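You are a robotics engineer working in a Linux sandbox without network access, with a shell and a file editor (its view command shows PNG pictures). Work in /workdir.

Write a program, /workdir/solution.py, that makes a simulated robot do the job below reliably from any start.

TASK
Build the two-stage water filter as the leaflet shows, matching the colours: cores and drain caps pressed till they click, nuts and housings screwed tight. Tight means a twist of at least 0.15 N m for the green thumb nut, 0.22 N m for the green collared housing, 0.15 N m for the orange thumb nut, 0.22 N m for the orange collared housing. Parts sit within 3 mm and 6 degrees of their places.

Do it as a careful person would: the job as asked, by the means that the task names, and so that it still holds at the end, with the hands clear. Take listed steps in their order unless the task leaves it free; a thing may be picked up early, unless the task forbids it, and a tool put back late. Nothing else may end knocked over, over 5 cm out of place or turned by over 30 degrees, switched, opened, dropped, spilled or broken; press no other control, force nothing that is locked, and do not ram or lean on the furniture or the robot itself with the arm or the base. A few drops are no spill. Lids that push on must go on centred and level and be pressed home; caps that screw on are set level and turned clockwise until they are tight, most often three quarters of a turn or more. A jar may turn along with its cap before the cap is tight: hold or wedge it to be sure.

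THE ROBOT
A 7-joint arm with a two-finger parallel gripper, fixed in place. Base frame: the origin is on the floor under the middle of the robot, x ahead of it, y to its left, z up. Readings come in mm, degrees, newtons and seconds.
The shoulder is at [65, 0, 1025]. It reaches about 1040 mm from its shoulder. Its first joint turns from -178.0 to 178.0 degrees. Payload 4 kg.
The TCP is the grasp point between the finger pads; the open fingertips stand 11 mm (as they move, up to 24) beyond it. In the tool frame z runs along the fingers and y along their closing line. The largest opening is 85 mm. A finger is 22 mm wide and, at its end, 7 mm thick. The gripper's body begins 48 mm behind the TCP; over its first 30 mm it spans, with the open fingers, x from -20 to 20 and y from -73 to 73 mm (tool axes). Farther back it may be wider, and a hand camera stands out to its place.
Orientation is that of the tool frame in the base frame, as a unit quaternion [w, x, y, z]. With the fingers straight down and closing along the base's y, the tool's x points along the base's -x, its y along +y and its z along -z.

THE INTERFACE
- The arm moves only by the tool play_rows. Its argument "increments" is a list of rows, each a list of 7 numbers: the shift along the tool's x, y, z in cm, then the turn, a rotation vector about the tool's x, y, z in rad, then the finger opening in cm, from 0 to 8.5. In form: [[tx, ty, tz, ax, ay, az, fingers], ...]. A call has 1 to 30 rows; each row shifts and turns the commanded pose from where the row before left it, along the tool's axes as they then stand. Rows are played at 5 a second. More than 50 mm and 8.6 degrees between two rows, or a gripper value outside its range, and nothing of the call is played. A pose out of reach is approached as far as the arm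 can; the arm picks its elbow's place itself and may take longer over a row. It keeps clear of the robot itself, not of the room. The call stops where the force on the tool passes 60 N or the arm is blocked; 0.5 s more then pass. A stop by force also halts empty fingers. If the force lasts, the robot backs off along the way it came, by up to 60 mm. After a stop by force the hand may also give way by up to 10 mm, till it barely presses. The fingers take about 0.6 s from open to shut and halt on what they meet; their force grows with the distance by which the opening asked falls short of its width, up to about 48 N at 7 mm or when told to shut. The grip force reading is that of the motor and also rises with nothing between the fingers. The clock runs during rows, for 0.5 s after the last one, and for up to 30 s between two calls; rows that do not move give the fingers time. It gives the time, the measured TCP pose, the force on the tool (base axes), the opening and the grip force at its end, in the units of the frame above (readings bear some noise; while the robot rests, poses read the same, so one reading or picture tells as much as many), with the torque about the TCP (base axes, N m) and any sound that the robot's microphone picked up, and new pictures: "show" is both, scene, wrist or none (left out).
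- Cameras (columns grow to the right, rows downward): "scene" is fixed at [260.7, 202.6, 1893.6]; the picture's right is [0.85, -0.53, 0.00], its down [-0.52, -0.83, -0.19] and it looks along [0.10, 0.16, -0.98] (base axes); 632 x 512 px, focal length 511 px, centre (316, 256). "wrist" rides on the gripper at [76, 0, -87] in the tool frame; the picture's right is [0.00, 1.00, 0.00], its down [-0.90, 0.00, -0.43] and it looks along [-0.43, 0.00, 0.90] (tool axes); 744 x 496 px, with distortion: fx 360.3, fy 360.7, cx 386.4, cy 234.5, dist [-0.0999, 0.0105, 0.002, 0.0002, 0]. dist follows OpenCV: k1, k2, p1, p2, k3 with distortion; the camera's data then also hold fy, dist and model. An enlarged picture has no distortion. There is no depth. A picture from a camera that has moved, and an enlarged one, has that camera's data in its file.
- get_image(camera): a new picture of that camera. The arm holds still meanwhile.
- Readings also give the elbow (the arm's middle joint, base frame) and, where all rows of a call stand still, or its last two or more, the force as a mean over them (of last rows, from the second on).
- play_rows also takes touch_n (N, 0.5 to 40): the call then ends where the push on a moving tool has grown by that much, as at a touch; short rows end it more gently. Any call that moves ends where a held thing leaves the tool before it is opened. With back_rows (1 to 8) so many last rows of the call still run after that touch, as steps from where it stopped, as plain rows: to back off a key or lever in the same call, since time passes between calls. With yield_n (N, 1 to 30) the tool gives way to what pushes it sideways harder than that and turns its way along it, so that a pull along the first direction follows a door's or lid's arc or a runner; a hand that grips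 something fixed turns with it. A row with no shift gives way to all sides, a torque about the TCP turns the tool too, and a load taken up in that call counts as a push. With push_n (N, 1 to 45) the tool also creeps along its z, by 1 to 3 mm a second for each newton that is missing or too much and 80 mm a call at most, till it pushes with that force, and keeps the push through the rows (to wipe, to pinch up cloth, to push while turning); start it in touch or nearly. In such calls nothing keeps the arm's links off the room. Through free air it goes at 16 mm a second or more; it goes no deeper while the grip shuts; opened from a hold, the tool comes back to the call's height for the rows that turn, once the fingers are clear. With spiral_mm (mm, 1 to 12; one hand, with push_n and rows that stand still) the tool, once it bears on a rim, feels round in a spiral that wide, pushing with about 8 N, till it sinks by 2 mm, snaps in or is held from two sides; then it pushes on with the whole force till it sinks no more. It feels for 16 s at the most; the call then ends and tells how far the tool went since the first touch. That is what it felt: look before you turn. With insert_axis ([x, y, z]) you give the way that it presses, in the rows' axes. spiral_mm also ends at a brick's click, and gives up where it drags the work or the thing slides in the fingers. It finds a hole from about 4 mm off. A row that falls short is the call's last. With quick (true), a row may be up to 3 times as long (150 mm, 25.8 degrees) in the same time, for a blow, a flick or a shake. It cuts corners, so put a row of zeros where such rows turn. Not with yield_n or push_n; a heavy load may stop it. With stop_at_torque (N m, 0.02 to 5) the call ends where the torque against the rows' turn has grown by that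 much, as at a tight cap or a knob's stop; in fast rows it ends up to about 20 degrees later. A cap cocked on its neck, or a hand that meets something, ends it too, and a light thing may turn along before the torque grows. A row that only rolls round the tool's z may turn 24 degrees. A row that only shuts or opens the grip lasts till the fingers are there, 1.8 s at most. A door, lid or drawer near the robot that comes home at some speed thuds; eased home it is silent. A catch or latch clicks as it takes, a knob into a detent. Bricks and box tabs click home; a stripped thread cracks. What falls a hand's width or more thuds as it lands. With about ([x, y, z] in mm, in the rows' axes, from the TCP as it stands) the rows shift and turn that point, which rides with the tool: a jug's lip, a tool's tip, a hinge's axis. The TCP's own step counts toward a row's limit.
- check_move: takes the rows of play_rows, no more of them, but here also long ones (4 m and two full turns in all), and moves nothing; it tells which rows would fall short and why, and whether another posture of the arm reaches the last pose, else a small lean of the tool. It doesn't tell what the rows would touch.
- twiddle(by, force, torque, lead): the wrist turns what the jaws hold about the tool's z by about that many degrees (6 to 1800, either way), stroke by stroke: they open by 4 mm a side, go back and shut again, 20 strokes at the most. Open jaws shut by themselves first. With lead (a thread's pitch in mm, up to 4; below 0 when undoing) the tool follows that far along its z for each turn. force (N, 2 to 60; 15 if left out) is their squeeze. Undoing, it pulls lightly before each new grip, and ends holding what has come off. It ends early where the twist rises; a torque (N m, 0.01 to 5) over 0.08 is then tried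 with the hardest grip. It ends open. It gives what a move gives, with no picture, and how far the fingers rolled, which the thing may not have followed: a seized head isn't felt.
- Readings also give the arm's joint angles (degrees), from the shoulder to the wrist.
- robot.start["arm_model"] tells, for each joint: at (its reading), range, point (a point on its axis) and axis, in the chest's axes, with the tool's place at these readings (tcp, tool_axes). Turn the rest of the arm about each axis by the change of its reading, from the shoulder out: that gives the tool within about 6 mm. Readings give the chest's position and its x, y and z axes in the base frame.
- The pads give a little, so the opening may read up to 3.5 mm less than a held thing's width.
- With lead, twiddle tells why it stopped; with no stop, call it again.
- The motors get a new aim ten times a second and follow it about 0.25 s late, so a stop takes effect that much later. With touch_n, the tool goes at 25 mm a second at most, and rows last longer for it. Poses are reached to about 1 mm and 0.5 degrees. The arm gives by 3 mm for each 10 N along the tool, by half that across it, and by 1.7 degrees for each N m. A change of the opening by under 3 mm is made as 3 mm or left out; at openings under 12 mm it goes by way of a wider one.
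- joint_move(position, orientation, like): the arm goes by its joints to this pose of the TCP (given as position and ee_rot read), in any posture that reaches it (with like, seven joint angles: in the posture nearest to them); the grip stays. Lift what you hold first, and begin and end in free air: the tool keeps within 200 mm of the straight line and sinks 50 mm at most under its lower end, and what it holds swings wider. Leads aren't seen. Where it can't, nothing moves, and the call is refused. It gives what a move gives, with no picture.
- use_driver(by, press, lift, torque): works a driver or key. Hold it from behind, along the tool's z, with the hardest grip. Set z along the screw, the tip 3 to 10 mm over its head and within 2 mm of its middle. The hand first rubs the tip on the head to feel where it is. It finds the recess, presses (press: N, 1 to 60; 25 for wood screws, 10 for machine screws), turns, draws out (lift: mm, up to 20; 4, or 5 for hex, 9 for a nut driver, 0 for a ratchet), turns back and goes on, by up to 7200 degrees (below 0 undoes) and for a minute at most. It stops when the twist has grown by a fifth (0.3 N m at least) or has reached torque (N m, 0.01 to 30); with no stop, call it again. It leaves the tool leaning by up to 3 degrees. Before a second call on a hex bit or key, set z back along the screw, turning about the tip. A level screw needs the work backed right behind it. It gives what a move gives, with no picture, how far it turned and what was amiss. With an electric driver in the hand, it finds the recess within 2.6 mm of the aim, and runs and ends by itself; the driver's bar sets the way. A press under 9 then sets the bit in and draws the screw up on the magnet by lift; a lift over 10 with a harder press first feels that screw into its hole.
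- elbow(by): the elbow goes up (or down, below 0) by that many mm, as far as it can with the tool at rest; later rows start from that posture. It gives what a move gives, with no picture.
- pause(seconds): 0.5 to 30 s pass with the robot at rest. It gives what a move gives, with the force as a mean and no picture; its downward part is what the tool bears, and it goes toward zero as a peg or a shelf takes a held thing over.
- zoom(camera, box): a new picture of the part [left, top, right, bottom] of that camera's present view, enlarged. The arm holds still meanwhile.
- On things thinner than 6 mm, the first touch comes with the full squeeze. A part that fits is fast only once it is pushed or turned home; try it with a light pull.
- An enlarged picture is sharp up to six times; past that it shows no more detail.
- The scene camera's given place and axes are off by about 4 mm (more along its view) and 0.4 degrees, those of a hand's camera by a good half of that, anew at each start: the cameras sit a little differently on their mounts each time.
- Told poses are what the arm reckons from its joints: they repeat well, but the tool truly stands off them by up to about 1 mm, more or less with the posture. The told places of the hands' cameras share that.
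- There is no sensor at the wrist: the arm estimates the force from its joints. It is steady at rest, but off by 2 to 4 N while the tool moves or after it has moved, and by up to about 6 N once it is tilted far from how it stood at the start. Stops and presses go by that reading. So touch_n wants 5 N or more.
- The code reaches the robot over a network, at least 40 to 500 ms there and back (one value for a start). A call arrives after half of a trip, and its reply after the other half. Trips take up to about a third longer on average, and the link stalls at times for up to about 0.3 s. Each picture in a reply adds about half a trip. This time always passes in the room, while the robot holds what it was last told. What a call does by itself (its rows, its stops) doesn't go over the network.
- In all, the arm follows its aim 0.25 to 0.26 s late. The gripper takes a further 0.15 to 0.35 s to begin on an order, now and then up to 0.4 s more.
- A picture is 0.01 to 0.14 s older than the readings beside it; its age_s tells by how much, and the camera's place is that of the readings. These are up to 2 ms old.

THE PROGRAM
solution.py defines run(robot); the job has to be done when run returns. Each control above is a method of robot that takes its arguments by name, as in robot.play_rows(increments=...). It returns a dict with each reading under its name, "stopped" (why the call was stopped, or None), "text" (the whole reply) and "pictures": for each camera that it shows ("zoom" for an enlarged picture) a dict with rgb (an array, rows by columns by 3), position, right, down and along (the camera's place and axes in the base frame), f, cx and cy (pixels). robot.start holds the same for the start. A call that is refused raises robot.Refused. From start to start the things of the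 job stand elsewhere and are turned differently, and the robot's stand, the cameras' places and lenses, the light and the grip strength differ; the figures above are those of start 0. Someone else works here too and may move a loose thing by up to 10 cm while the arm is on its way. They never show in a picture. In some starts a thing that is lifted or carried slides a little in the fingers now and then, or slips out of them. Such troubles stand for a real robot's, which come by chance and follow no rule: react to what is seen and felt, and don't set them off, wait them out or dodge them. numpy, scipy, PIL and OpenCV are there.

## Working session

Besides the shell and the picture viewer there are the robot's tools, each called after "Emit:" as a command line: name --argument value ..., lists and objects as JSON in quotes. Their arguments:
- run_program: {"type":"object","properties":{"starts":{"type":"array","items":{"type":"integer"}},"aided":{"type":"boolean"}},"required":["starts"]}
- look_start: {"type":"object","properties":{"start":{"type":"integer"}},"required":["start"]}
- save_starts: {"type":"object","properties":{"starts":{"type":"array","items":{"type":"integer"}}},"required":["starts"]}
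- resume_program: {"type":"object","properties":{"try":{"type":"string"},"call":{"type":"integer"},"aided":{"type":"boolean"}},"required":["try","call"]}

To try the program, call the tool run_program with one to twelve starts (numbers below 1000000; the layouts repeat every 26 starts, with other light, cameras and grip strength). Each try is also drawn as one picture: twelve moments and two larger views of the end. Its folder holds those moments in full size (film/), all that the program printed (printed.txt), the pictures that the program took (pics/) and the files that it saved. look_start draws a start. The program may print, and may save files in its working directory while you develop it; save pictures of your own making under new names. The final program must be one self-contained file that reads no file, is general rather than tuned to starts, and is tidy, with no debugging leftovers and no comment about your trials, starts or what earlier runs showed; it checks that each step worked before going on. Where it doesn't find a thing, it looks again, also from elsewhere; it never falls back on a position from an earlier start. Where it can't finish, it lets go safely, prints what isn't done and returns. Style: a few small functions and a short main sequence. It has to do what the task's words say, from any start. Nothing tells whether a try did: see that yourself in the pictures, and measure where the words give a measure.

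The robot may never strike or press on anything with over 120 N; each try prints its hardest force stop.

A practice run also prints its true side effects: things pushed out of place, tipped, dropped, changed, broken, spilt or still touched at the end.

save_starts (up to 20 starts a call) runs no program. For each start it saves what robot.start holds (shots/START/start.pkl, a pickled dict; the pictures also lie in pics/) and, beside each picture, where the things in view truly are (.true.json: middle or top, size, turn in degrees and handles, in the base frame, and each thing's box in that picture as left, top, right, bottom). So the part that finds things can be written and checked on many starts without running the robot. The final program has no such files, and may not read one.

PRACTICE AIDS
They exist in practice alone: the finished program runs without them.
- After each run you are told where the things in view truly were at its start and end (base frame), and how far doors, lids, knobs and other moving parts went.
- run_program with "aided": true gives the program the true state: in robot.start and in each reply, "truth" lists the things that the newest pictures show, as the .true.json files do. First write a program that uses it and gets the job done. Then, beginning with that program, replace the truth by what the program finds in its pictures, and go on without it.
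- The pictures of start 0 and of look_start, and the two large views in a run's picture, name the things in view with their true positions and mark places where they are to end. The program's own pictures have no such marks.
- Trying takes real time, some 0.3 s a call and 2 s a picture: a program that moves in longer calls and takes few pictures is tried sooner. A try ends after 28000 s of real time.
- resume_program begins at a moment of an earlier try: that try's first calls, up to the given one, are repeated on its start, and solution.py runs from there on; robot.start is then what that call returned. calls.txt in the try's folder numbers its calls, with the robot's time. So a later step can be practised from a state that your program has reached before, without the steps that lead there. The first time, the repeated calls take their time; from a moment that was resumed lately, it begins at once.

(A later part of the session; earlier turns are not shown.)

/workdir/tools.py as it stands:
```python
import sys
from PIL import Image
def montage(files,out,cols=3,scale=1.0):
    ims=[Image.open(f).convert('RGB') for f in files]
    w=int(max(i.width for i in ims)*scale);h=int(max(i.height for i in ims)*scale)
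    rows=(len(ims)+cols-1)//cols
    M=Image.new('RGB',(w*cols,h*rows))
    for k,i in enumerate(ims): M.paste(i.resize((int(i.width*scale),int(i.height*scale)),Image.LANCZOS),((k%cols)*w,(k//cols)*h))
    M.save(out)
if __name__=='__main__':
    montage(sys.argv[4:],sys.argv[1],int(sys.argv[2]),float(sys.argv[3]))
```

Emit:
run_program --starts '[182,183,184,185,186,187,188,189,190,191,192,193]'

```text
start 182: the program ran to its end; ended at 1850 s after 635 calls; force stops 0; side effects: none; picture: runs/065_start182/film.png
truly, at the start (base frame, mm): housing seal middle [605.0, 243.0, 760.0], turned -39.0 degrees; white felt pad middle [243.0, 544.0, 745.0], turned 120.0 degrees; black carbon disc middle [223.0, 736.0, 745.0], turned -144.0 degrees; white felt pad middle [219.0, 644.0, 745.0], turned 17.0 degrees; black carbon disc middle [186.0, 502.0, 745.0], turned 137.0 degrees; white felt pad middle [255.0, 398.0, 745.0], turned -39.0 degrees; housing seal middle [677.0, 185.0, 760.0], turned -39.0 degrees; yellow strainer disc middle [70.0, 609.0, 744.0], turned -139.0 degrees; blue softener ring middle [88.0, 697.0, 746.0], turned 117.0 degrees; blue softener ring middle [319.0, 726.0, 746.0], turned -118.0 degrees; blue softener ring middle [390.0, 567.0, 746.0], turned -130.0 degrees; yellow strainer disc middle [427.0, 620.0, 744.0], turned -119.0 degrees; green core tube middle [338.0, 336.0, 752.0], turned 160.0 degrees; green thumb nut middle [471.0, 536.0, 745.0], turned -48.0 degrees; green collared housing middle [787.0, 122.0, 768.0], turned -3.0 degrees; red drain cap middle [768.0, 353.0, 747.0], turned -109.0 degrees
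truly, at the end (base frame, mm): housing seal middle [448.0, 451.0, 786.0], turned -39.0 degrees; white felt pad middle [447.0, 452.0, 828.0], turned 120.0 degrees; black carbon disc middle [447.0, 451.0, 838.0], turned -144.0 degrees; white felt pad middle [446.0, 452.0, 848.0], turned 17.0 degrees; black carbon disc middle [447.0, 452.0, 818.0], turned 135.0 degrees; white felt pad middle [447.0, 452.0, 808.0], turned -48.0 degrees; housing seal middle [523.0, 376.0, 786.0], turned -40.0 degrees; blue softener ring middle [522.0, 377.0, 828.0], turned 116.0 degrees; blue softener ring middle [522.0, 376.0, 839.0], turned -127.0 degrees; blue softener ring middle [521.0, 376.0, 817.0], turned -131.0 degrees; yellow strainer disc middle [521.0, 376.0, 849.0], turned -125.0 degrees; green core tube middle [447.0, 451.0, 827.0], turned -90.0 degrees; green thumb nut middle [447.0, 451.0, 858.0], turned -176.0 degrees; green collared housing middle [447.0, 451.0, 837.0], turned 178.0 degrees; red drain cap middle [522.0, 376.0, 884.0], turned -109.0 degrees; orange core tube middle [522.0, 376.0, 827.0], turned -74.0 degrees
Trouble with the white disc of the green stage: the white disc slipped from the fingers.
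Trouble with the blue disc of the orange stage: the fingers missed the blue disc.
The filter is built.

start 183: the program ran to its end; ended at 1736 s after 598 calls; force stops 0; side effects: none; picture: runs/065_start183/film.png
truly, at the start (base frame, mm): housing seal middle [557.0, 153.0, 760.0], turned -47.0 degrees; white felt pad middle [492.0, 379.0, 745.0], turned 146.0 degrees; black carbon disc middle [360.0, 511.0, 745.0], turned -56.0 degrees; white felt pad middle [337.0, 439.0, 745.0], turned -99.0 degrees; black carbon disc middle [282.0, 605.0, 745.0], turned 69.0 degrees; white felt pad middle [203.0, 535.0, 745.0], turned 177.0 degrees; housing seal middle [619.0, 85.0, 760.0], turned -47.0 degrees; yellow strainer disc middle [80.0, 581.0, 744.0], turned -27.0 degrees; blue softener ring middle [353.0, 164.0, 746.0], turned 92.0 degrees; blue softener ring middle [257.0, 472.0, 746.0], turned -128.0 degrees; blue softener ring middle [253.0, 366.0, 746.0], turned 3.0 degrees; yellow strainer disc middle [384.0, 245.0, 744.0], turned -1.0 degrees; green core tube middle [728.0, 227.0, 752.0], turned -44.0 degrees; green thumb nut middle [430.0, 457.0, 745.0], turned 0.0 degrees; green collared housing middle [465.0, 47.0, 768.0], turned -141.0 degrees; red drain cap middle [424.0, 186.0, 747.0], turned -37.0 degrees
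truly, at the end (base frame, mm): white felt pad middle [412.0, 345.0, 808.0], turned 146.0 degrees; black carbon disc middle [412.0, 346.0, 818.0], turned -57.0 degrees; white felt pad middle [412.0, 346.0, 828.0], turned -107.0 degrees; black carbon disc middle [412.0, 345.0, 838.0], turned 69.0 degrees; white felt pad middle [412.0, 345.0, 848.0], turned 174.0 degrees; housing seal middle [412.0, 345.0, 786.0], turned -45.0 degrees; yellow strainer disc middle [486.0, 270.0, 849.0], turned -31.0 degrees; blue softener ring middle [487.0, 270.0, 817.0], turned 92.0 degrees; blue softener ring middle [486.0, 270.0, 839.0], turned -129.0 degrees; blue softener ring middle [487.0, 270.0, 828.0], turned 3.0 degrees; green core tube middle [412.0, 345.0, 827.0], turned 171.0 degrees; green thumb nut middle [412.0, 345.0, 858.0], turned -164.0 degrees; green collared housing middle [412.0, 345.0, 837.0], turned 141.0 degrees; red drain cap middle [486.0, 270.0, 884.0], turned -36.0 degrees; orange thumb nut middle [486.0, 270.0, 858.0], turned -106.0 degrees; orange collared housing middle [486.0, 270.0, 837.0], turned -104.0 degrees
The filter is built.

start 184: the program ran to its end; ended at 1919 s after 585 calls; force stops 0; side effects: none; picture: runs/065_start184/film.png
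truly, at the start (base frame, mm): housing seal middle [589.0, 184.0, 760.0], turned -47.0 degrees; white felt pad middle [331.0, 375.0, 745.0], turned 19.0 degrees; black carbon disc middle [124.0, 575.0, 745.0], turned 8.0 degrees; white felt pad middle [514.0, 476.0, 745.0], turned 43.0 degrees; black carbon disc middle [245.0, 515.0, 745.0], turned -147.0 degrees; white felt pad middle [225.0, 594.0, 745.0], turned -173.0 degrees; housing seal middle [651.0, 116.0, 760.0], turned -47.0 degrees; yellow strainer disc middle [228.0, 421.0, 744.0], turned -138.0 degrees; blue softener ring middle [87.0, 638.0, 746.0], turned 106.0 degrees; blue softener ring middle [350.0, 554.0, 746.0], turned -21.0 degrees; blue softener ring middle [183.0, 494.0, 746.0], turned 144.0 degrees; yellow strainer disc middle [439.0, 541.0, 744.0], turned 4.0 degrees; green core tube middle [444.0, 181.0, 752.0], turned -129.0 degrees; green thumb nut middle [544.0, 104.0, 745.0], turned -151.0 degrees; green collared housing middle [760.0, 253.0, 768.0], turned 29.0 degrees; red drain cap middle [671.0, 40.0, 747.0], turned -125.0 degrees
truly, at the end (base frame, mm): housing seal middle [447.0, 381.0, 786.0], turned -46.0 degrees; white felt pad middle [446.0, 380.0, 828.0], turned 20.0 degrees; black carbon disc middle [447.0, 381.0, 838.0], turned 6.0 degrees; white felt pad middle [447.0, 381.0, 808.0], turned 41.0 degrees; black carbon disc middle [447.0, 381.0, 818.0], turned -143.0 degrees; white felt pad middle [447.0, 381.0, 848.0], turned -175.0 degrees; housing seal middle [522.0, 306.0, 786.0], turned -53.0 degrees; yellow strainer disc middle [521.0, 305.0, 849.0], turned -139.0 degrees; blue softener ring middle [522.0, 306.0, 839.0], turned 107.0 degrees; blue softener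 ring middle [521.0, 305.0, 817.0], turned -26.0 degrees; blue softener ring middle [522.0, 306.0, 828.0], turned 146.0 degrees; yellow strainer disc middle [522.0, 305.0, 807.0], turned 4.0 degrees; green core tube middle [447.0, 380.0, 827.0], turned -113.0 degrees; green thumb nut middle [447.0, 380.0, 858.0], turned 106.0 degrees; green collared housing middle [447.0, 380.0, 837.0], turned -177.0 degrees; red drain cap middle [447.0, 380.0, 884.0], turned -125.0 degrees
The filter is built.

start 185: the program ran to its end; ended at 1805 s after 647 calls; force stops 0; side effects: none; picture: runs/065_start185/film.png
truly, at the start (base frame, mm): housing seal middle [607.0, 219.0, 760.0], turned -47.0 degrees; white felt pad middle [66.0, 631.0, 745.0], turned -82.0 degrees; black carbon disc middle [294.0, 443.0, 745.0], turned 108.0 degrees; white felt pad middle [239.0, 680.0, 745.0], turned 150.0 degrees; black carbon disc middle [127.0, 675.0, 745.0], turned 58.0 degrees; white felt pad middle [235.0, 355.0, 745.0], turned 109.0 degrees; housing seal middle [670.0, 152.0, 760.0], turned -47.0 degrees; yellow strainer disc middle [389.0, 561.0, 744.0], turned 29.0 degrees; blue softener ring middle [304.0, 525.0, 746.0], turned -109.0 degrees; blue softener ring middle [176.0, 531.0, 746.0], turned -33.0 degrees; blue softener ring middle [335.0, 708.0, 746.0], turned 127.0 degrees; yellow strainer disc middle [517.0, 498.0, 744.0], turned 13.0 degrees; green core tube middle [562.0, 457.0, 752.0], turned 95.0 degrees; green thumb nut middle [303.0, 370.0, 745.0], turned -134.0 degrees; green collared housing middle [544.0, 98.0, 768.0], turned -96.0 degrees; red drain cap middle [477.0, 201.0, 747.0], turned -144.0 degrees
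truly, at the end (base frame, mm): housing seal middle [412.0, 416.0, 786.0], turned -44.0 degrees; white felt pad middle [412.0, 416.0, 828.0], turned -82.0 degrees; black carbon disc middle [412.0, 416.0, 818.0], turned 105.0 degrees; white felt pad middle [412.0, 416.0, 848.0], turned 151.0 degrees; black carbon disc middle [411.0, 416.0, 838.0], turned 57.0 degrees; white felt pad middle [411.0, 416.0, 808.0], turned 113.0 degrees; blue softener ring middle [486.0, 341.0, 828.0], turned -107.0 degrees; blue softener ring middle [486.0, 341.0, 817.0], turned -34.0 degrees; blue softener ring middle [486.0, 341.0, 839.0], turned 125.0 degrees; yellow strainer disc middle [486.0, 341.0, 849.0], turned 9.0 degrees; green core tube middle [412.0, 416.0, 827.0], turned -91.0 degrees; green thumb nut middle [412.0, 416.0, 858.0], turned 95.0 degrees; green collared housing middle [412.0, 416.0, 837.0], turned 113.0 degrees; red drain cap middle [412.0, 416.0, 884.0], turned -144.0 degrees; orange thumb nut middle [486.0, 341.0, 858.0], turned 103.0 degrees; orange collared housing middle [486.0, 341.0, 837.0], turned -36.0 degrees
Trouble with the white disc of the green stage: the fingers missed the white disc.
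Trouble with the blue disc of the orange stage: the fingers missed the blue disc.
The filter is built.

start 186: the program ran to its end; ended at 1742 s after 603 calls; force stops 0; side effects: none; picture: runs/065_start186/film.png
truly, at the start (base frame, mm): housing seal middle [405.0, 245.0, 760.0], turned -54.0 degrees; white felt pad middle [138.0, 676.0, 745.0], turned 114.0 degrees; black carbon disc middle [244.0, 550.0, 745.0], turned 38.0 degrees; white felt pad middle [88.0, 403.0, 745.0], turned 75.0 degrees; black carbon disc middle [73.0, 735.0, 745.0], turned -174.0 degrees; white felt pad middle [-71.0, 640.0, 745.0], turned -62.0 degrees; housing seal middle [459.0, 170.0, 760.0], turned -54.0 degrees; yellow strainer disc middle [341.0, 573.0, 744.0], turned -154.0 degrees; blue softener ring middle [274.0, 282.0, 746.0], turned -153.0 degrees; blue softener ring middle [56.0, 650.0, 746.0], turned 79.0 degrees; blue softener ring middle [170.0, 608.0, 746.0], turned -49.0 degrees; yellow strainer disc middle [33.0, 528.0, 744.0], turned -10.0 degrees; green core tube middle [556.0, 97.0, 752.0], turned -87.0 degrees; green thumb nut middle [132.0, 449.0, 745.0], turned 142.0 degrees; green collared housing middle [646.0, 367.0, 768.0], turned 17.0 degrees; red drain cap middle [463.0, 499.0, 747.0], turned -55.0 degrees
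truly, at the end (base frame, mm): housing seal middle [306.0, 451.0, 786.0], turned -60.0 degrees; white felt pad middle [306.0, 452.0, 848.0], turned 112.0 degrees; black carbon disc middle [305.0, 452.0, 818.0], turned 37.0 degrees; white felt pad middle [306.0, 452.0, 828.0], turned 71.0 degrees; black carbon disc middle [306.0, 452.0, 838.0], turned -173.0 degrees; white felt pad middle [305.0, 452.0, 808.0], turned -62.0 degrees; housing seal middle [380.0, 376.0, 786.0], turned -56.0 degrees; yellow strainer disc middle [381.0, 376.0, 849.0], turned -156.0 degrees; blue softener ring middle [381.0, 376.0, 839.0], turned -153.0 degrees; blue softener ring middle [380.0, 377.0, 828.0], turned -51.0 degrees; green core tube middle [305.0, 451.0, 827.0], turned -156.0 degrees; green thumb nut middle [305.0, 451.0, 858.0], turned 80.0 degrees; green collared housing middle [305.0, 451.0, 837.0], turned 178.0 degrees; red drain cap middle [380.0, 376.0, 884.0], turned -56.0 degrees; orange thumb nut middle [380.0, 376.0, 858.0], turned 92.0 degrees; orange collared housing middle [380.0, 376.0, 837.0], turned -10.0 degrees
The filter is built.

start 187: the program ran to its end; ended at 2014 s after 618 calls; force stops 0; side effects: none; picture: runs/065_start187/film.png
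truly, at the start (base frame, mm): housing seal middle [457.0, 93.0, 760.0], turned -92.0 degrees; white felt pad middle [365.0, 484.0, 745.0], turned -54.0 degrees; black carbon disc middle [622.0, 635.0, 745.0], turned -25.0 degrees; white felt pad middle [599.0, 559.0, 745.0], turned -35.0 degrees; black carbon disc middle [425.0, 580.0, 745.0], turned -83.0 degrees; white felt pad middle [602.0, 251.0, 745.0], turned 176.0 degrees; housing seal middle [454.0, 1.0, 760.0], turned -92.0 degrees; yellow strainer disc middle [498.0, 595.0, 744.0], turned 88.0 degrees; blue softener ring middle [638.0, 370.0, 746.0], turned -172.0 degrees; blue softener ring middle [332.0, 377.0, 746.0], turned 5.0 degrees; blue softener ring middle [443.0, 502.0, 746.0], turned -87.0 degrees; yellow strainer disc middle [526.0, 446.0, 744.0], turned -7.0 degrees; green core tube middle [673.0, 17.0, 752.0], turned 93.0 degrees; green thumb nut middle [337.0, 85.0, 745.0], turned 163.0 degrees; green collared housing middle [390.0, -121.0, 768.0], turned -118.0 degrees; red drain cap middle [603.0, 470.0, 747.0], turned 78.0 degrees
truly, at the end (base frame, mm): housing seal middle [485.0, 197.0, 786.0], turned -88.0 degrees; white felt pad middle [485.0, 303.0, 808.0], turned -62.0 degrees; black carbon disc middle [485.0, 302.0, 838.0], turned -15.0 degrees; white felt pad middle [486.0, 303.0, 848.0], turned -37.0 degrees; black carbon disc middle [485.0, 304.0, 818.0], turned -83.0 degrees; white felt pad middle [486.0, 303.0, 828.0], turned 178.0 degrees; housing seal middle [486.0, 304.0, 786.0], turned -95.0 degrees; yellow strainer disc middle [485.0, 198.0, 849.0], turned 87.0 degrees; blue softener ring middle [486.0, 198.0, 839.0], turned -174.0 degrees; blue softener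 ring middle [486.0, 197.0, 817.0], turned 6.0 degrees; blue softener ring middle [485.0, 198.0, 828.0], turned -87.0 degrees; green core tube middle [485.0, 303.0, 827.0], turned -34.0 degrees; green thumb nut middle [485.0, 303.0, 858.0], turned 22.0 degrees; green collared housing middle [485.0, 303.0, 837.0], turned 111.0 degrees; red drain cap middle [485.0, 197.0, 884.0], turned 78.0 degrees; orange thumb nut middle [485.0, 197.0, 858.0], turned -152.0 degrees
The filter is built.

start 188: the program ran to its end; ended at 1778 s after 602 calls; force stops 0; side effects: none; picture: runs/065_start188/film.png
truly, at the start (base frame, mm): housing seal middle [535.0, 228.0, 760.0], turned -46.0 degrees; white felt pad middle [374.0, 555.0, 745.0], turned -147.0 degrees; black carbon disc middle [85.0, 716.0, 745.0], turned -40.0 degrees; white felt pad middle [379.0, 281.0, 745.0], turned -114.0 degrees; black carbon disc middle [181.0, 776.0, 745.0], turned 179.0 degrees; white felt pad middle [348.0, 665.0, 745.0], turned 102.0 degrees; housing seal middle [599.0, 162.0, 760.0], turned -46.0 degrees; yellow strainer disc middle [96.0, 561.0, 744.0], turned -8.0 degrees; blue softener ring middle [449.0, 592.0, 746.0], turned -59.0 degrees; blue softener ring middle [305.0, 365.0, 746.0], turned -43.0 degrees; blue softener ring middle [289.0, 603.0, 746.0], turned -20.0 degrees; yellow strainer disc middle [218.0, 395.0, 744.0], turned -29.0 degrees; green core tube middle [507.0, 502.0, 752.0], turned -46.0 degrees; green thumb nut middle [569.0, 371.0, 745.0], turned -117.0 degrees; green collared housing middle [747.0, 354.0, 768.0], turned 121.0 degrees; red drain cap middle [255.0, 347.0, 747.0], turned 161.0 degrees
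truly, at the end (base frame, mm): housing seal middle [376.0, 452.0, 786.0], turned -49.0 degrees; white felt pad middle [376.0, 451.0, 808.0], turned -147.0 degrees; black carbon disc middle [376.0, 452.0, 818.0], turned -44.0 degrees; white felt pad middle [376.0, 452.0, 828.0], turned -116.0 degrees; black carbon disc middle [377.0, 452.0, 838.0], turned 179.0 degrees; white felt pad middle [376.0, 452.0, 848.0], turned 104.0 degrees; housing seal middle [452.0, 377.0, 786.0], turned -49.0 degrees; blue softener ring middle [451.0, 375.0, 828.0], turned -46.0 degrees; blue softener ring middle [451.0, 376.0, 839.0], turned -47.0 degrees; blue softener ring middle [451.0, 377.0, 817.0], turned -22.0 degrees; yellow strainer disc middle [452.0, 376.0, 849.0], turned -36.0 degrees; green core tube middle [376.0, 451.0, 827.0], turned -38.0 degrees; green thumb nut middle [376.0, 451.0, 858.0], turned 118.0 degrees; green collared housing middle [376.0, 451.0, 837.0], turned 176.0 degrees; red drain cap middle [451.0, 376.0, 884.0], turned 162.0 degrees; orange thumb nut middle [451.0, 376.0, 858.0], turned 118.0 degrees
The filter is built.

start 189: the program ran to its end; ended at 1703 s after 570 calls; force stops 0; side effects: none; picture: runs/065_start189/film.png
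truly, at the start (base frame, mm): housing seal middle [471.0, 253.0, 760.0], turned -41.0 degrees; white felt pad middle [16.0, 734.0, 745.0], turned 47.0 degrees; black carbon disc middle [48.0, 613.0, 745.0], turned -4.0 degrees; white felt pad middle [119.0, 583.0, 745.0], turned -11.0 degrees; black carbon disc middle [204.0, 801.0, 745.0], turned -98.0 degrees; white felt pad middle [277.0, 509.0, 745.0], turned 101.0 degrees; housing seal middle [540.0, 193.0, 760.0], turned -41.0 degrees; yellow strainer disc middle [240.0, 587.0, 744.0], turned 147.0 degrees; blue softener ring middle [361.0, 235.0, 746.0], turned -117.0 degrees; blue softener ring middle [187.0, 336.0, 746.0], turned -120.0 degrees; blue softener ring middle [344.0, 742.0, 746.0], turned 5.0 degrees; yellow strainer disc middle [173.0, 646.0, 744.0], turned 159.0 degrees; green core tube middle [742.0, 252.0, 753.0], turned 42.0 degrees; green thumb nut middle [256.0, 295.0, 745.0], turned 179.0 degrees; green collared housing middle [638.0, 141.0, 768.0], turned 141.0 degrees; red drain cap middle [151.0, 524.0, 747.0], turned -15.0 degrees
truly, at the end (base frame, mm): housing seal middle [341.0, 417.0, 786.0], turned -50.0 degrees; white felt pad middle [342.0, 416.0, 848.0], turned 45.0 degrees; black carbon disc middle [341.0, 415.0, 818.0], turned -4.0 degrees; white felt pad middle [341.0, 416.0, 808.0], turned -11.0 degrees; black carbon disc middle [341.0, 416.0, 838.0], turned -97.0 degrees; white felt pad middle [341.0, 416.0, 828.0], turned 96.0 degrees; housing seal middle [416.0, 341.0, 786.0], turned -42.0 degrees; yellow strainer disc middle [416.0, 340.0, 849.0], turned 151.0 degrees; blue softener ring middle [415.0, 341.0, 828.0], turned -119.0 degrees; blue softener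 ring middle [415.0, 341.0, 817.0], turned -122.0 degrees; blue softener ring middle [416.0, 340.0, 839.0], turned 7.0 degrees; yellow strainer disc middle [416.0, 341.0, 807.0], turned 157.0 degrees; green core tube middle [341.0, 416.0, 827.0], turned -132.0 degrees; green thumb nut middle [341.0, 416.0, 858.0], turned 10.0 degrees; green collared housing middle [341.0, 416.0, 837.0], turned -15.0 degrees; red drain cap middle [341.0, 416.0, 884.0], turned -16.0 degrees
The filter is built.

start 190: the program ran to its end; ended at 1843 s after 626 calls; force stops 0; side effects: none; picture: runs/065_start190/film.png
truly, at the start (base frame, mm): housing seal middle [506.0, 331.0, 760.0], turned -44.0 degrees; white felt pad middle [295.0, 769.0, 745.0], turned 134.0 degrees; black carbon disc middle [409.0, 351.0, 745.0], turned -178.0 degrees; white felt pad middle [126.0, 657.0, 745.0], turned 162.0 degrees; black carbon disc middle [208.0, 552.0, 745.0], turned 168.0 degrees; white felt pad middle [325.0, 657.0, 745.0], turned -30.0 degrees; housing seal middle [571.0, 266.0, 760.0], turned -44.0 degrees; yellow strainer disc middle [291.0, 585.0, 744.0], turned 96.0 degrees; blue softener ring middle [428.0, 616.0, 746.0], turned -78.0 degrees; blue softener ring middle [358.0, 709.0, 746.0], turned 37.0 degrees; blue softener ring middle [194.0, 719.0, 746.0], turned 1.0 degrees; yellow strainer disc middle [45.0, 629.0, 744.0], turned 97.0 degrees; green core tube middle [640.0, 453.0, 752.0], turned 108.0 degrees; green thumb nut middle [170.0, 596.0, 745.0], turned -50.0 degrees; green collared housing middle [607.0, 123.0, 768.0], turned 109.0 degrees; red drain cap middle [233.0, 497.0, 747.0], turned -109.0 degrees
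truly, at the end (base frame, mm): housing seal middle [376.0, 523.0, 786.0], turned -48.0 degrees; white felt pad middle [376.0, 522.0, 848.0], turned 133.0 degrees; black carbon disc middle [375.0, 522.0, 838.0], turned 174.0 degrees; white felt pad middle [376.0, 522.0, 808.0], turned 160.0 degrees; black carbon disc middle [376.0, 522.0, 818.0], turned 166.0 degrees; white felt pad middle [376.0, 522.0, 828.0], turned -33.0 degrees; housing seal middle [452.0, 448.0, 786.0], turned 74.0 degrees; yellow strainer disc middle [451.0, 447.0, 849.0], turned 98.0 degrees; blue softener ring middle [451.0, 448.0, 817.0], turned -78.0 degrees; blue softener ring middle [451.0, 448.0, 839.0], turned 37.0 degrees; blue softener ring middle [451.0, 448.0, 828.0], turned 1.0 degrees; yellow strainer disc middle [452.0, 447.0, 807.0], turned 86.0 degrees; green core tube middle [376.0, 522.0, 827.0], turned -98.0 degrees; green thumb nut middle [376.0, 522.0, 858.0], turned 137.0 degrees; green collared housing middle [376.0, 522.0, 837.0], turned -27.0 degrees; red drain cap middle [376.0, 522.0, 884.0], turned -108.0 degrees
Trouble with the orange core of the orange stage: the orange core slipped from the fingers.
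The filter is built.

start 191: the program ran to its end; ended at 1678 s after 587 calls; force stops 0; side effects: none; picture: runs/065_start191/film.png
truly, at the start (base frame, mm): housing seal middle [511.0, 253.0, 760.0], turned -45.0 degrees; white felt pad middle [397.0, 568.0, 745.0], turned -70.0 degrees; black carbon disc middle [423.0, 737.0, 745.0], turned 28.0 degrees; white felt pad middle [487.0, 545.0, 745.0], turned 165.0 degrees; black carbon disc middle [161.0, 755.0, 745.0], turned -54.0 degrees; white felt pad middle [215.0, 424.0, 745.0], turned 61.0 degrees; housing seal middle [576.0, 188.0, 760.0], turned -45.0 degrees; yellow strainer disc middle [250.0, 478.0, 744.0], turned -139.0 degrees; blue softener ring middle [182.0, 548.0, 746.0], turned -154.0 degrees; blue softener ring middle [298.0, 353.0, 746.0], turned -144.0 degrees; blue softener ring middle [587.0, 425.0, 746.0], turned -135.0 degrees; yellow strainer disc middle [39.0, 682.0, 744.0], turned 162.0 degrees; green core tube middle [422.0, 183.0, 752.0], turned -41.0 degrees; green thumb nut middle [256.0, 720.0, 745.0], turned -21.0 degrees; green collared housing middle [672.0, 352.0, 768.0], turned -148.0 degrees; red drain cap middle [526.0, 151.0, 747.0], turned -37.0 degrees
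truly, at the end (base frame, mm): housing seal middle [376.0, 452.0, 786.0], turned -49.0 degrees; white felt pad middle [376.0, 451.0, 848.0], turned -11.0 degrees; black carbon disc middle [376.0, 451.0, 838.0], turned 106.0 degrees; white felt pad middle [377.0, 451.0, 808.0], turned 161.0 degrees; black carbon disc middle [377.0, 451.0, 818.0], turned -75.0 degrees; white felt pad middle [377.0, 451.0, 828.0], turned 2.0 degrees; housing seal middle [451.0, 377.0, 786.0], turned -47.0 degrees; blue softener ring middle [451.0, 377.0, 817.0], turned -154.0 degrees; blue softener ring middle [451.0, 377.0, 828.0], turned -143.0 degrees; blue softener ring middle [451.0, 377.0, 839.0], turned -138.0 degrees; yellow strainer disc middle [451.0, 377.0, 849.0], turned 162.0 degrees; green thumb nut middle [376.0, 451.0, 858.0], turned -87.0 degrees; green collared housing middle [376.0, 451.0, 837.0], turned 133.0 degrees; red drain cap middle [451.0, 376.0, 884.0], turned -35.0 degrees; orange core tube middle [451.0, 376.0, 827.0], turned 8.0 degrees; orange thumb nut middle [451.0, 376.0, 858.0], turned 30.0 degrees
Trouble with the blue disc of the orange stage: the fingers missed the blue disc.
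The filter is built.

start 192: the program ran to its end; ended at 2273 s after 711 calls; force stops 0; side effects: none; picture: runs/065_start192/film.png
truly, at the start (base frame, mm): housing seal middle [481.0, 20.0, 760.0], turned -96.0 degrees; white felt pad middle [684.0, 220.0, 745.0], turned -128.0 degrees; black carbon disc middle [624.0, 456.0, 745.0], turned 108.0 degrees; white felt pad middle [470.0, 506.0, 745.0], turned -144.0 degrees; black carbon disc middle [580.0, 566.0, 745.0], turned 12.0 degrees; white felt pad middle [394.0, 48.0, 745.0], turned 60.0 degrees; housing seal middle [472.0, -72.0, 760.0], turned -96.0 degrees; yellow strainer disc middle [388.0, 537.0, 744.0], turned 174.0 degrees; blue softener ring middle [444.0, 573.0, 746.0], turned -3.0 degrees; blue softener ring middle [716.0, 489.0, 746.0], turned 4.0 degrees; blue softener ring middle [683.0, 350.0, 746.0], turned 133.0 degrees; yellow strainer disc middle [556.0, 360.0, 744.0], turned -158.0 degrees; green core tube middle [662.0, 67.0, 752.0], turned -151.0 degrees; green thumb nut middle [670.0, 148.0, 745.0], turned 17.0 degrees; green collared housing middle [372.0, -140.0, 768.0], turned 96.0 degrees; red drain cap middle [439.0, 181.0, 747.0], turned -74.0 degrees
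truly, at the end (base frame, mm): housing seal middle [535.0, 147.0, 786.0], turned -99.0 degrees; white felt pad middle [535.0, 252.0, 848.0], turned -104.0 degrees; black carbon disc middle [535.0, 254.0, 818.0], turned 106.0 degrees; white felt pad middle [535.0, 253.0, 828.0], turned -145.0 degrees; black carbon disc middle [535.0, 252.0, 838.0], turned 3.0 degrees; white felt pad middle [535.0, 253.0, 808.0], turned 51.0 degrees; housing seal middle [535.0, 254.0, 786.0], turned -92.0 degrees; yellow strainer disc middle [535.0, 148.0, 849.0], turned 158.0 degrees; blue softener ring middle [534.0, 147.0, 828.0], turned 1.0 degrees; blue softener ring middle [535.0, 148.0, 839.0], turned 4.0 degrees; blue softener ring middle [536.0, 147.0, 817.0], turned 132.0 degrees; green core tube middle [535.0, 253.0, 827.0], turned 133.0 degrees; green thumb nut middle [535.0, 253.0, 858.0], turned -69.0 degrees; green collared housing middle [535.0, 253.0, 837.0], turned 81.0 degrees; red drain cap middle [535.0, 147.0, 884.0], turned -75.0 degrees; orange thumb nut middle [535.0, 147.0, 858.0], turned 93.0 degrees
Trouble with the white disc of the green stage: the fingers missed the white disc.
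Trouble with the white disc of the green stage: the fingers missed the white disc.
Trouble with the white disc of the green stage: the fingers missed the white disc.
Trouble with the white disc of the green stage: the white disc slipped from the fingers.
Trouble with the white disc of the green stage: the fingers missed the white disc.
Trouble with the white disc of the green stage: the fingers missed the white disc.
Trouble with the white disc of the green stage: the arm stopped in row 4: the held thing left the tool.
Trouble with the yellow disc of the orange stage: the yellow disc slipped from the fingers.
The filter is built.

start 193: the program ran to its end; ended at 1862 s after 530 calls; force stops 0; side effects: filter a core on the floor; picture: runs/065_start193/film.png
truly, at the start (base frame, mm): housing seal middle [420.0, 311.0, 760.0], turned -47.0 degrees; white felt pad middle [248.0, 425.0, 745.0], turned 97.0 degrees; black carbon disc middle [330.0, 635.0, 745.0], turned -63.0 degrees; white felt pad middle [202.0, 787.0, 745.0], turned 89.0 degrees; black carbon disc middle [119.0, 520.0, 745.0], turned -23.0 degrees; white felt pad middle [39.0, 701.0, 745.0], turned -105.0 degrees; housing seal middle [483.0, 243.0, 760.0], turned -47.0 degrees; yellow strainer disc middle [224.0, 677.0, 744.0], turned -141.0 degrees; blue softener ring middle [158.0, 452.0, 746.0], turned -57.0 degrees; blue softener ring middle [-47.0, 715.0, 746.0], turned 54.0 degrees; blue softener ring middle [490.0, 522.0, 746.0], turned -15.0 degrees; yellow strainer disc middle [70.0, 581.0, 744.0], turned 64.0 degrees; green core tube middle [555.0, 427.0, 752.0], turned -87.0 degrees; green thumb nut middle [413.0, 529.0, 745.0], turned -143.0 degrees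; green collared housing middle [611.0, 77.0, 768.0], turned 41.0 degrees; red drain cap middle [181.0, 596.0, 747.0], turned 152.0 degrees
truly, at the end (base frame, mm): housing seal middle [306.0, 523.0, 786.0], turned -48.0 degrees; white felt pad middle [248.0, 425.0, 745.0], turned 97.0 degrees; black carbon disc middle [330.0, 635.0, 745.0], turned -63.0 degrees; white felt pad middle [202.0, 787.0, 745.0], turned 89.0 degrees; black carbon disc middle [119.0, 520.0, 745.0], turned -23.0 degrees; white felt pad middle [39.0, 701.0, 745.0], turned -105.0 degrees; housing seal middle [381.0, 447.0, 786.0], turned -49.0 degrees; yellow strainer disc middle [224.0, 677.0, 744.0], turned -141.0 degrees; blue softener ring middle [158.0, 452.0, 746.0], turned -57.0 degrees; blue softener ring middle [-47.0, 715.0, 746.0], turned 54.0 degrees; blue softener ring middle [490.0, 522.0, 746.0], turned -15.0 degrees; yellow strainer disc middle [70.0, 581.0, 744.0], turned 64.0 degrees; green core tube middle [-57.0, 428.0, 13.0], turned -159.0 degrees; green thumb nut middle [413.0, 529.0, 745.0], turned -143.0 degrees; green collared housing middle [611.0, 77.0, 768.0], turned 41.0 degrees; red drain cap middle [181.0, 596.0, 747.0], turned 152.0 degrees
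Trouble with the black seal of the green stage: the arm stopped in row 10: the held thing left the tool.
Trouble with the green core of the green stage: the missing green core is nowhere to be seen.
Trouble with the green core of the green stage: the missing green core is nowhere to be seen.
Trouble with the green core of the green stage: the missing green core is nowhere to be seen.
Trouble with the green core of the green stage: the missing green core is nowhere to be seen.
Trouble with the green core of the green stage: the missing green core is nowhere to be seen.
Trouble with the green core of the green stage: the missing green core is nowhere to be seen.
Trouble with the green core of the green stage: the missing green core is nowhere to be seen.
Trouble with the green core of the green stage: the missing green core is nowhere to be seen.
Stopped: the green core of the green stage could not be fitted. Not done:
  the green core of the green stage
  the orange core of the orange stage
  the white disc of the green stage
  the yellow disc of the orange stage
  the black disc of the green stage
  the blue disc of the orange stage
  the white disc of the green stage
  the blue disc of the orange stage
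  the black disc of the green stage
  the blue disc of the orange stage
  the white disc of the green stage
  the yellow disc of the orange stage
  the green nut of the green stage
  the orange nut of the orange stage
  the green housing of the green stage
  the orange housing of the orange stage
  the red cap of the green stage
  the red cap of the orange stage
```

View /workdir/runs/065_start193/film.png

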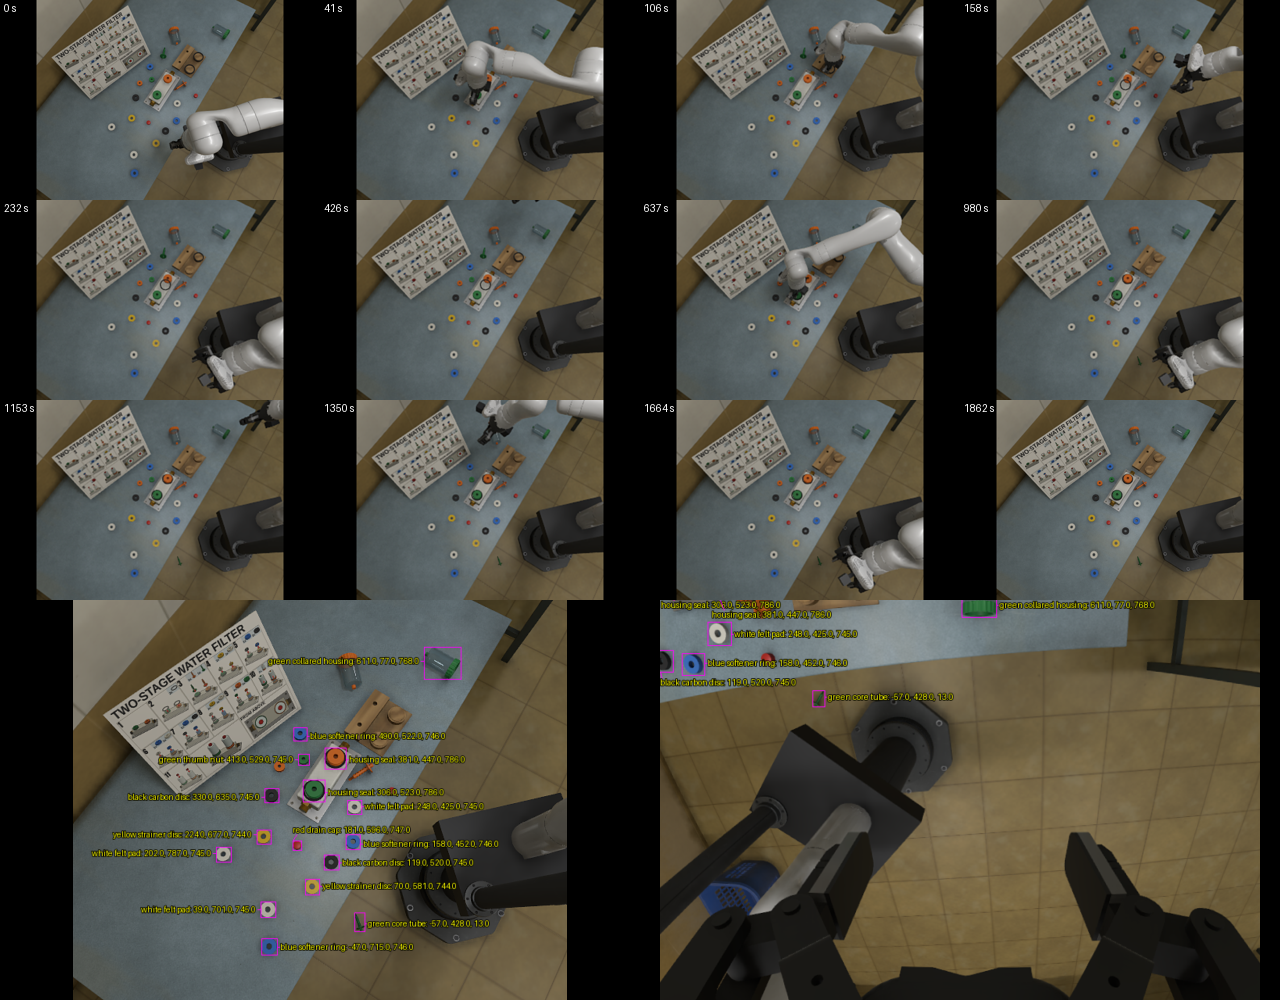

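```bash
cd /workdir && head -130 runs/065_start193/calls.txt | tr '\n' ';' | cut -c1-3500; echo; ls runs/065_start193/pics | grep png | head -50 | tr '\n' ' '
```

```text
1 1.4 s play_rows;2 6.8 s joint_move;3 7.2 s get_image;4 11.5 s play_rows;5 11.9 s zoom;6 16.9 s play_rows;7 17.3 s zoom;8 20.4 s play_rows;9 20.9 s zoom;10 26.1 s play_rows;11 26.7 s zoom;12 31.9 s play_rows;13 32.4 s zoom;14 35.7 s play_rows;15 36.1 s zoom;16 41.1 s play_rows;17 41.5 s zoom;18 45.1 s play_rows;19 45.5 s zoom;20 49.7 s play_rows;21 53.8 s play_rows;22 55.6 s play_rows;23 60.6 s play_rows;24 61.1 s get_image;25 64.9 s play_rows;26 65.4 s get_image;27 70.6 s play_rows;28 71.0 s get_image;29 85.5 s play_rows;30 85.9 s get_image;31 88.2 s zoom;32 90.2 s play_rows;33 93.2 s play_rows;34 95.0 s play_rows;35 96.5 s play_rows;36 98.1 s play_rows;37 99.8 s play_rows;38 100.2 s zoom;39 105.9 s play_rows;40 107.2 s play_rows;41 108.5 s play_rows;42 109.9 s play_rows;43 111.3 s play_rows;44 114.1 s play_rows;45 115.8 s play_rows;46 118.1 s play_rows;47 121.0 s play_rows;48 122.3 s play_rows;49 124.1 s play_rows;50 125.8 s play_rows;51 127.8 s play_rows;52 129.9 s joint_move;53 134.8 s play_rows;54 135.2 s zoom;55 141.2 s play_rows;56 141.7 s get_image;57 149.2 s play_rows;58 149.6 s get_image;59 157.9 s play_rows;60 158.3 s get_image;61 167.1 s play_rows;62 167.4 s get_image;63 176.6 s play_rows;64 177.0 s get_image;65 186.5 s play_rows;66 187.0 s get_image;67 197.8 s play_rows;68 198.3 s get_image;69 208.1 s play_rows;70 208.7 s get_image;71 218.9 s play_rows;72 219.4 s get_image;73 231.6 s play_rows;74 232.0 s get_image;75 242.5 s play_rows;76 242.9 s get_image;77 250.1 s play_rows;78 250.5 s get_image;79 264.5 s play_rows;80 265.7 s play_rows;81 266.2 s get_image;82 277.6 s play_rows;83 280.1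 s play_rows;84 280.6 s get_image;85 290.8 s play_rows;86 291.2 s zoom;87 316.6 s play_rows;88 317.1 s zoom;89 345.3 s play_rows;90 345.8 s get_image;91 352.2 s play_rows;92 352.6 s get_image;93 360.2 s play_rows;94 360.7 s get_image;95 369.4 s play_rows;96 369.8 s get_image;97 377.4 s play_rows;98 377.9 s get_image;99 386.6 s play_rows;100 387.1 s get_image;101 396.8 s play_rows;102 397.3 s get_image;103 405.6 s play_rows;104 406.1 s get_image;105 414.1 s play_rows;106 414.5 s get_image;107 426.4 s play_rows;108 426.8 s get_image;109 433.8 s play_rows;110 434.2 s get_image;111 445.9 s play_rows;112 446.4 s get_image;113 454.0 s play_rows;114 454.5 s get_image;115 466.1 s play_rows;116 468.6 s play_rows;117 469.1 s get_image;118 481.0 s play_rows;119 482.7 s play_rows;120 483.2 s get_image;121 494.2 s play_rows;122 494.6 s zoom;123 519.5 s play_rows;124 520.1 s zoom;125 546.3 s play_rows;126 546.7 s zoom;127 574.3 s play_rows;128 574.8 s get_image;129 577.5 s zoom;130 583.2 s play_rows;

000_scene.png 000_wrist.png 004_wrist.png 006_zoom.png 009_zoom.png 012_zoom.png 015_zoom.png 018_zoom.png 020_zoom.png 023_zoom.png 025_zoom.png 032_wrist.png 035_wrist.png 038_wrist.png 041_wrist.png 042_zoom.png 051_zoom.png 072_zoom.png 074_wrist.png 077_wrist.png 080_wrist.png 083_wrist.png 086_wrist.png 089_wrist.png 092_wrist.png 094_wrist.png 097_wrist.png 100_wrist.png 102_wrist.png 105_wrist.png 109_wrist.png 113_wrist.png 115_zoom.png 118_zoom.png 121_wrist.png 123_wrist.png 125_wrist.png 128_wrist.png 130_wrist.png 132_wrist.png 135_wrist.png 137_wrist.png 139_wrist.png 142_wrist.png 144_wrist.png 146_wrist.png 149_wrist.png 152_wrist.png 156_wrist.png 158_zoom.png 
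```

```bash
cd /workdir && sed -n 130,260p runs/065_start193/calls.txt | awk '{printf "%s:%s:%s ", $1,$2,substr($4,1,4)}'; echo; ls runs/065_start193/pics | grep png | sed -n 51,100p | tr '\n' ' '; cat runs/065_start193/pics/158_zoom.json | head -c 900
```

```text
130:583.2:play 131:584.5:play 132:585.9:play 133:587.2:play 134:588.5:play 135:591.1:play 136:592.9:play 137:595.0:play 138:597.6:play 139:598.1:zoom 140:600.7:play 141:602.0:play 142:603.4:play 143:604.7:play 144:607.1:play 145:608.4:play 146:610.1:play 147:611.9:play 148:613.7:play 149:615.5:play 150:616.0:zoom 151:621.0:play 152:621.5:zoom 153:624.9:play 154:626.7:play 155:628.1:play 156:629.4:play 157:630.8:play 158:632.3:play 159:636.1:play 160:637.4:play 161:639.2:play 162:642.1:play 163:644.9:play 164:647.7:play 165:649.5:play 166:649.9:zoom 167:652.8:play 168:658.6:join 169:663.5:play 170:664.0:get_ 171:666.3:zoom 172:668.2:play 173:669.7:play 174:671.1:play 175:674.0:play 176:675.8:play 177:677.3:play 178:679.1:play 179:680.8:play 180:681.4:zoom 181:686.1:play 182:687.5:play 183:688.9:play 184:690.4:play 185:691.7:play 186:694.2:play 187:696.0:play 188:698.2:play 189:701.9:play 190:702.4:zoom 191:704.7:play 192:706.0:play 193:707.3:play 194:708.7:play 195:711.0:play 196:712.4:play 197:714.1:play 198:715.8:play 199:717.6:play 200:719.3:play 201:719.8:zoom 202:723.3:play 203:723.8:zoom 204:727.3:play 205:729.2:play 206:730.6:play 207:732.0:play 208:733.3:play 209:734.9:play 210:738.7:play 211:740.1:play 212:741.5:play 213:742.8:play 214:745.6:play 215:748.4:play 216:751.0:play 217:752.9:play 218:753.3:zoom 219:758.9:play 220:759.4:get_ 221:762.4:zoom 222:765.9:play 223:767.3:play 224:770.4:play 225:772.1:play 226:774.3:play 227:781.6:play 228:783.3:play 229:787.0:play 230:788.8:play 231:790.5:play 232:793.8:play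 233:794.2:get_ 234:800.8:play 235:801.2:get_ 236:807.6:play 237:808.1:get_ 238:813.4:play 239:813.8:get_ 240:820.9:play 241:821.4:get_ 242:826.5:play 243:826.9:get_ 244:833.5:play 245:834.0:get_ 246:840.5:play 247:840.9:get_ 248:846.8:play 249:847.3:get_ 250:853.9:play 251:854.4:get_ 252:860.7:play 253:861.1:get_ 254:866.3:play 255:866.7:get_ 256:872.3:play 257:872.7:get_ 258:877.6:play 259:878.1:get_ 260:884.1:play 
161_zoom.png 163_zoom.png 166_wrist.png 167_zoom.png 177_zoom.png 189_zoom.png 191_zoom.png 206_zoom.png 210_wrist.png 211_zoom.png 221_zoom.png 231_zoom.png 243_zoom.png 245_zoom.png 261_zoom.png 263_wrist.png 264_zoom.png 277_wrist.png 279_wrist.png 281_wrist.png 283_wrist.png 285_wrist.png 287_wrist.png 290_wrist.png 292_wrist.png 294_wrist.png 296_wrist.png 298_wrist.png 300_wrist.png 302_wrist.png 305_wrist.png 307_wrist.png 314_zoom.png 316_wrist.png 318_wrist.png 321_wrist.png 323_wrist.png 325_wrist.png 327_wrist.png 329_wrist.png 331_wrist.png 333_wrist.png 336_wrist.png 338_wrist.png 340_wrist.png 343_wrist.png 346_wrist.png 354_zoom.png 356_wrist.png 358_wrist.png {"position": [483.3, 437.8, 992.8], "right": [0.7169, -0.6971, 0.0025], "down": [-0.6299, -0.6463, 0.4309], "along": [-0.2988, -0.3105, -0.9024], "f": 804.3, "cx": 503.2, "cy": 270.2, "age_s": 0.105}
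```

```bash
cd /workdir && P=runs/065_start193/pics; python3 tools.py /tmp/m.png 2 0.9 $P/263_wrist.png $P/264_zoom.png $P/277_wrist.png $P/279_wrist.png; for f in 263_wrist 277_wrist; do cat $P/$f.json; echo; done
```

```text
{"position": [624.7, 399.5, 953.8], "right": [-0.3648, -0.9311, 0.0057], "down": [-0.8377, 0.3309, 0.4345], "along": [-0.4064, 0.1538, -0.9006], "f": 360.3, "cx": 386.4, "cy": 234.5, "fy": 360.7, "dist": [-0.0999, 0.0105, 0.002, 0.0002, 0], "model": "radial", "age_s": 0.105}
{"position": [-65.0, 433.6, 954.7], "right": [-0.1104, 0.9939, -0.0016], "down": [0.8958, 0.1002, 0.4332], "along": [0.4306, 0.0464, -0.9014], "f": 360.3, "cx": 386.4, "cy": 234.5, "fy": 360.7, "dist": [-0.0999, 0.0105, 0.002, 0.0002, 0], "model": "radial", "age_s": 0.122}
```

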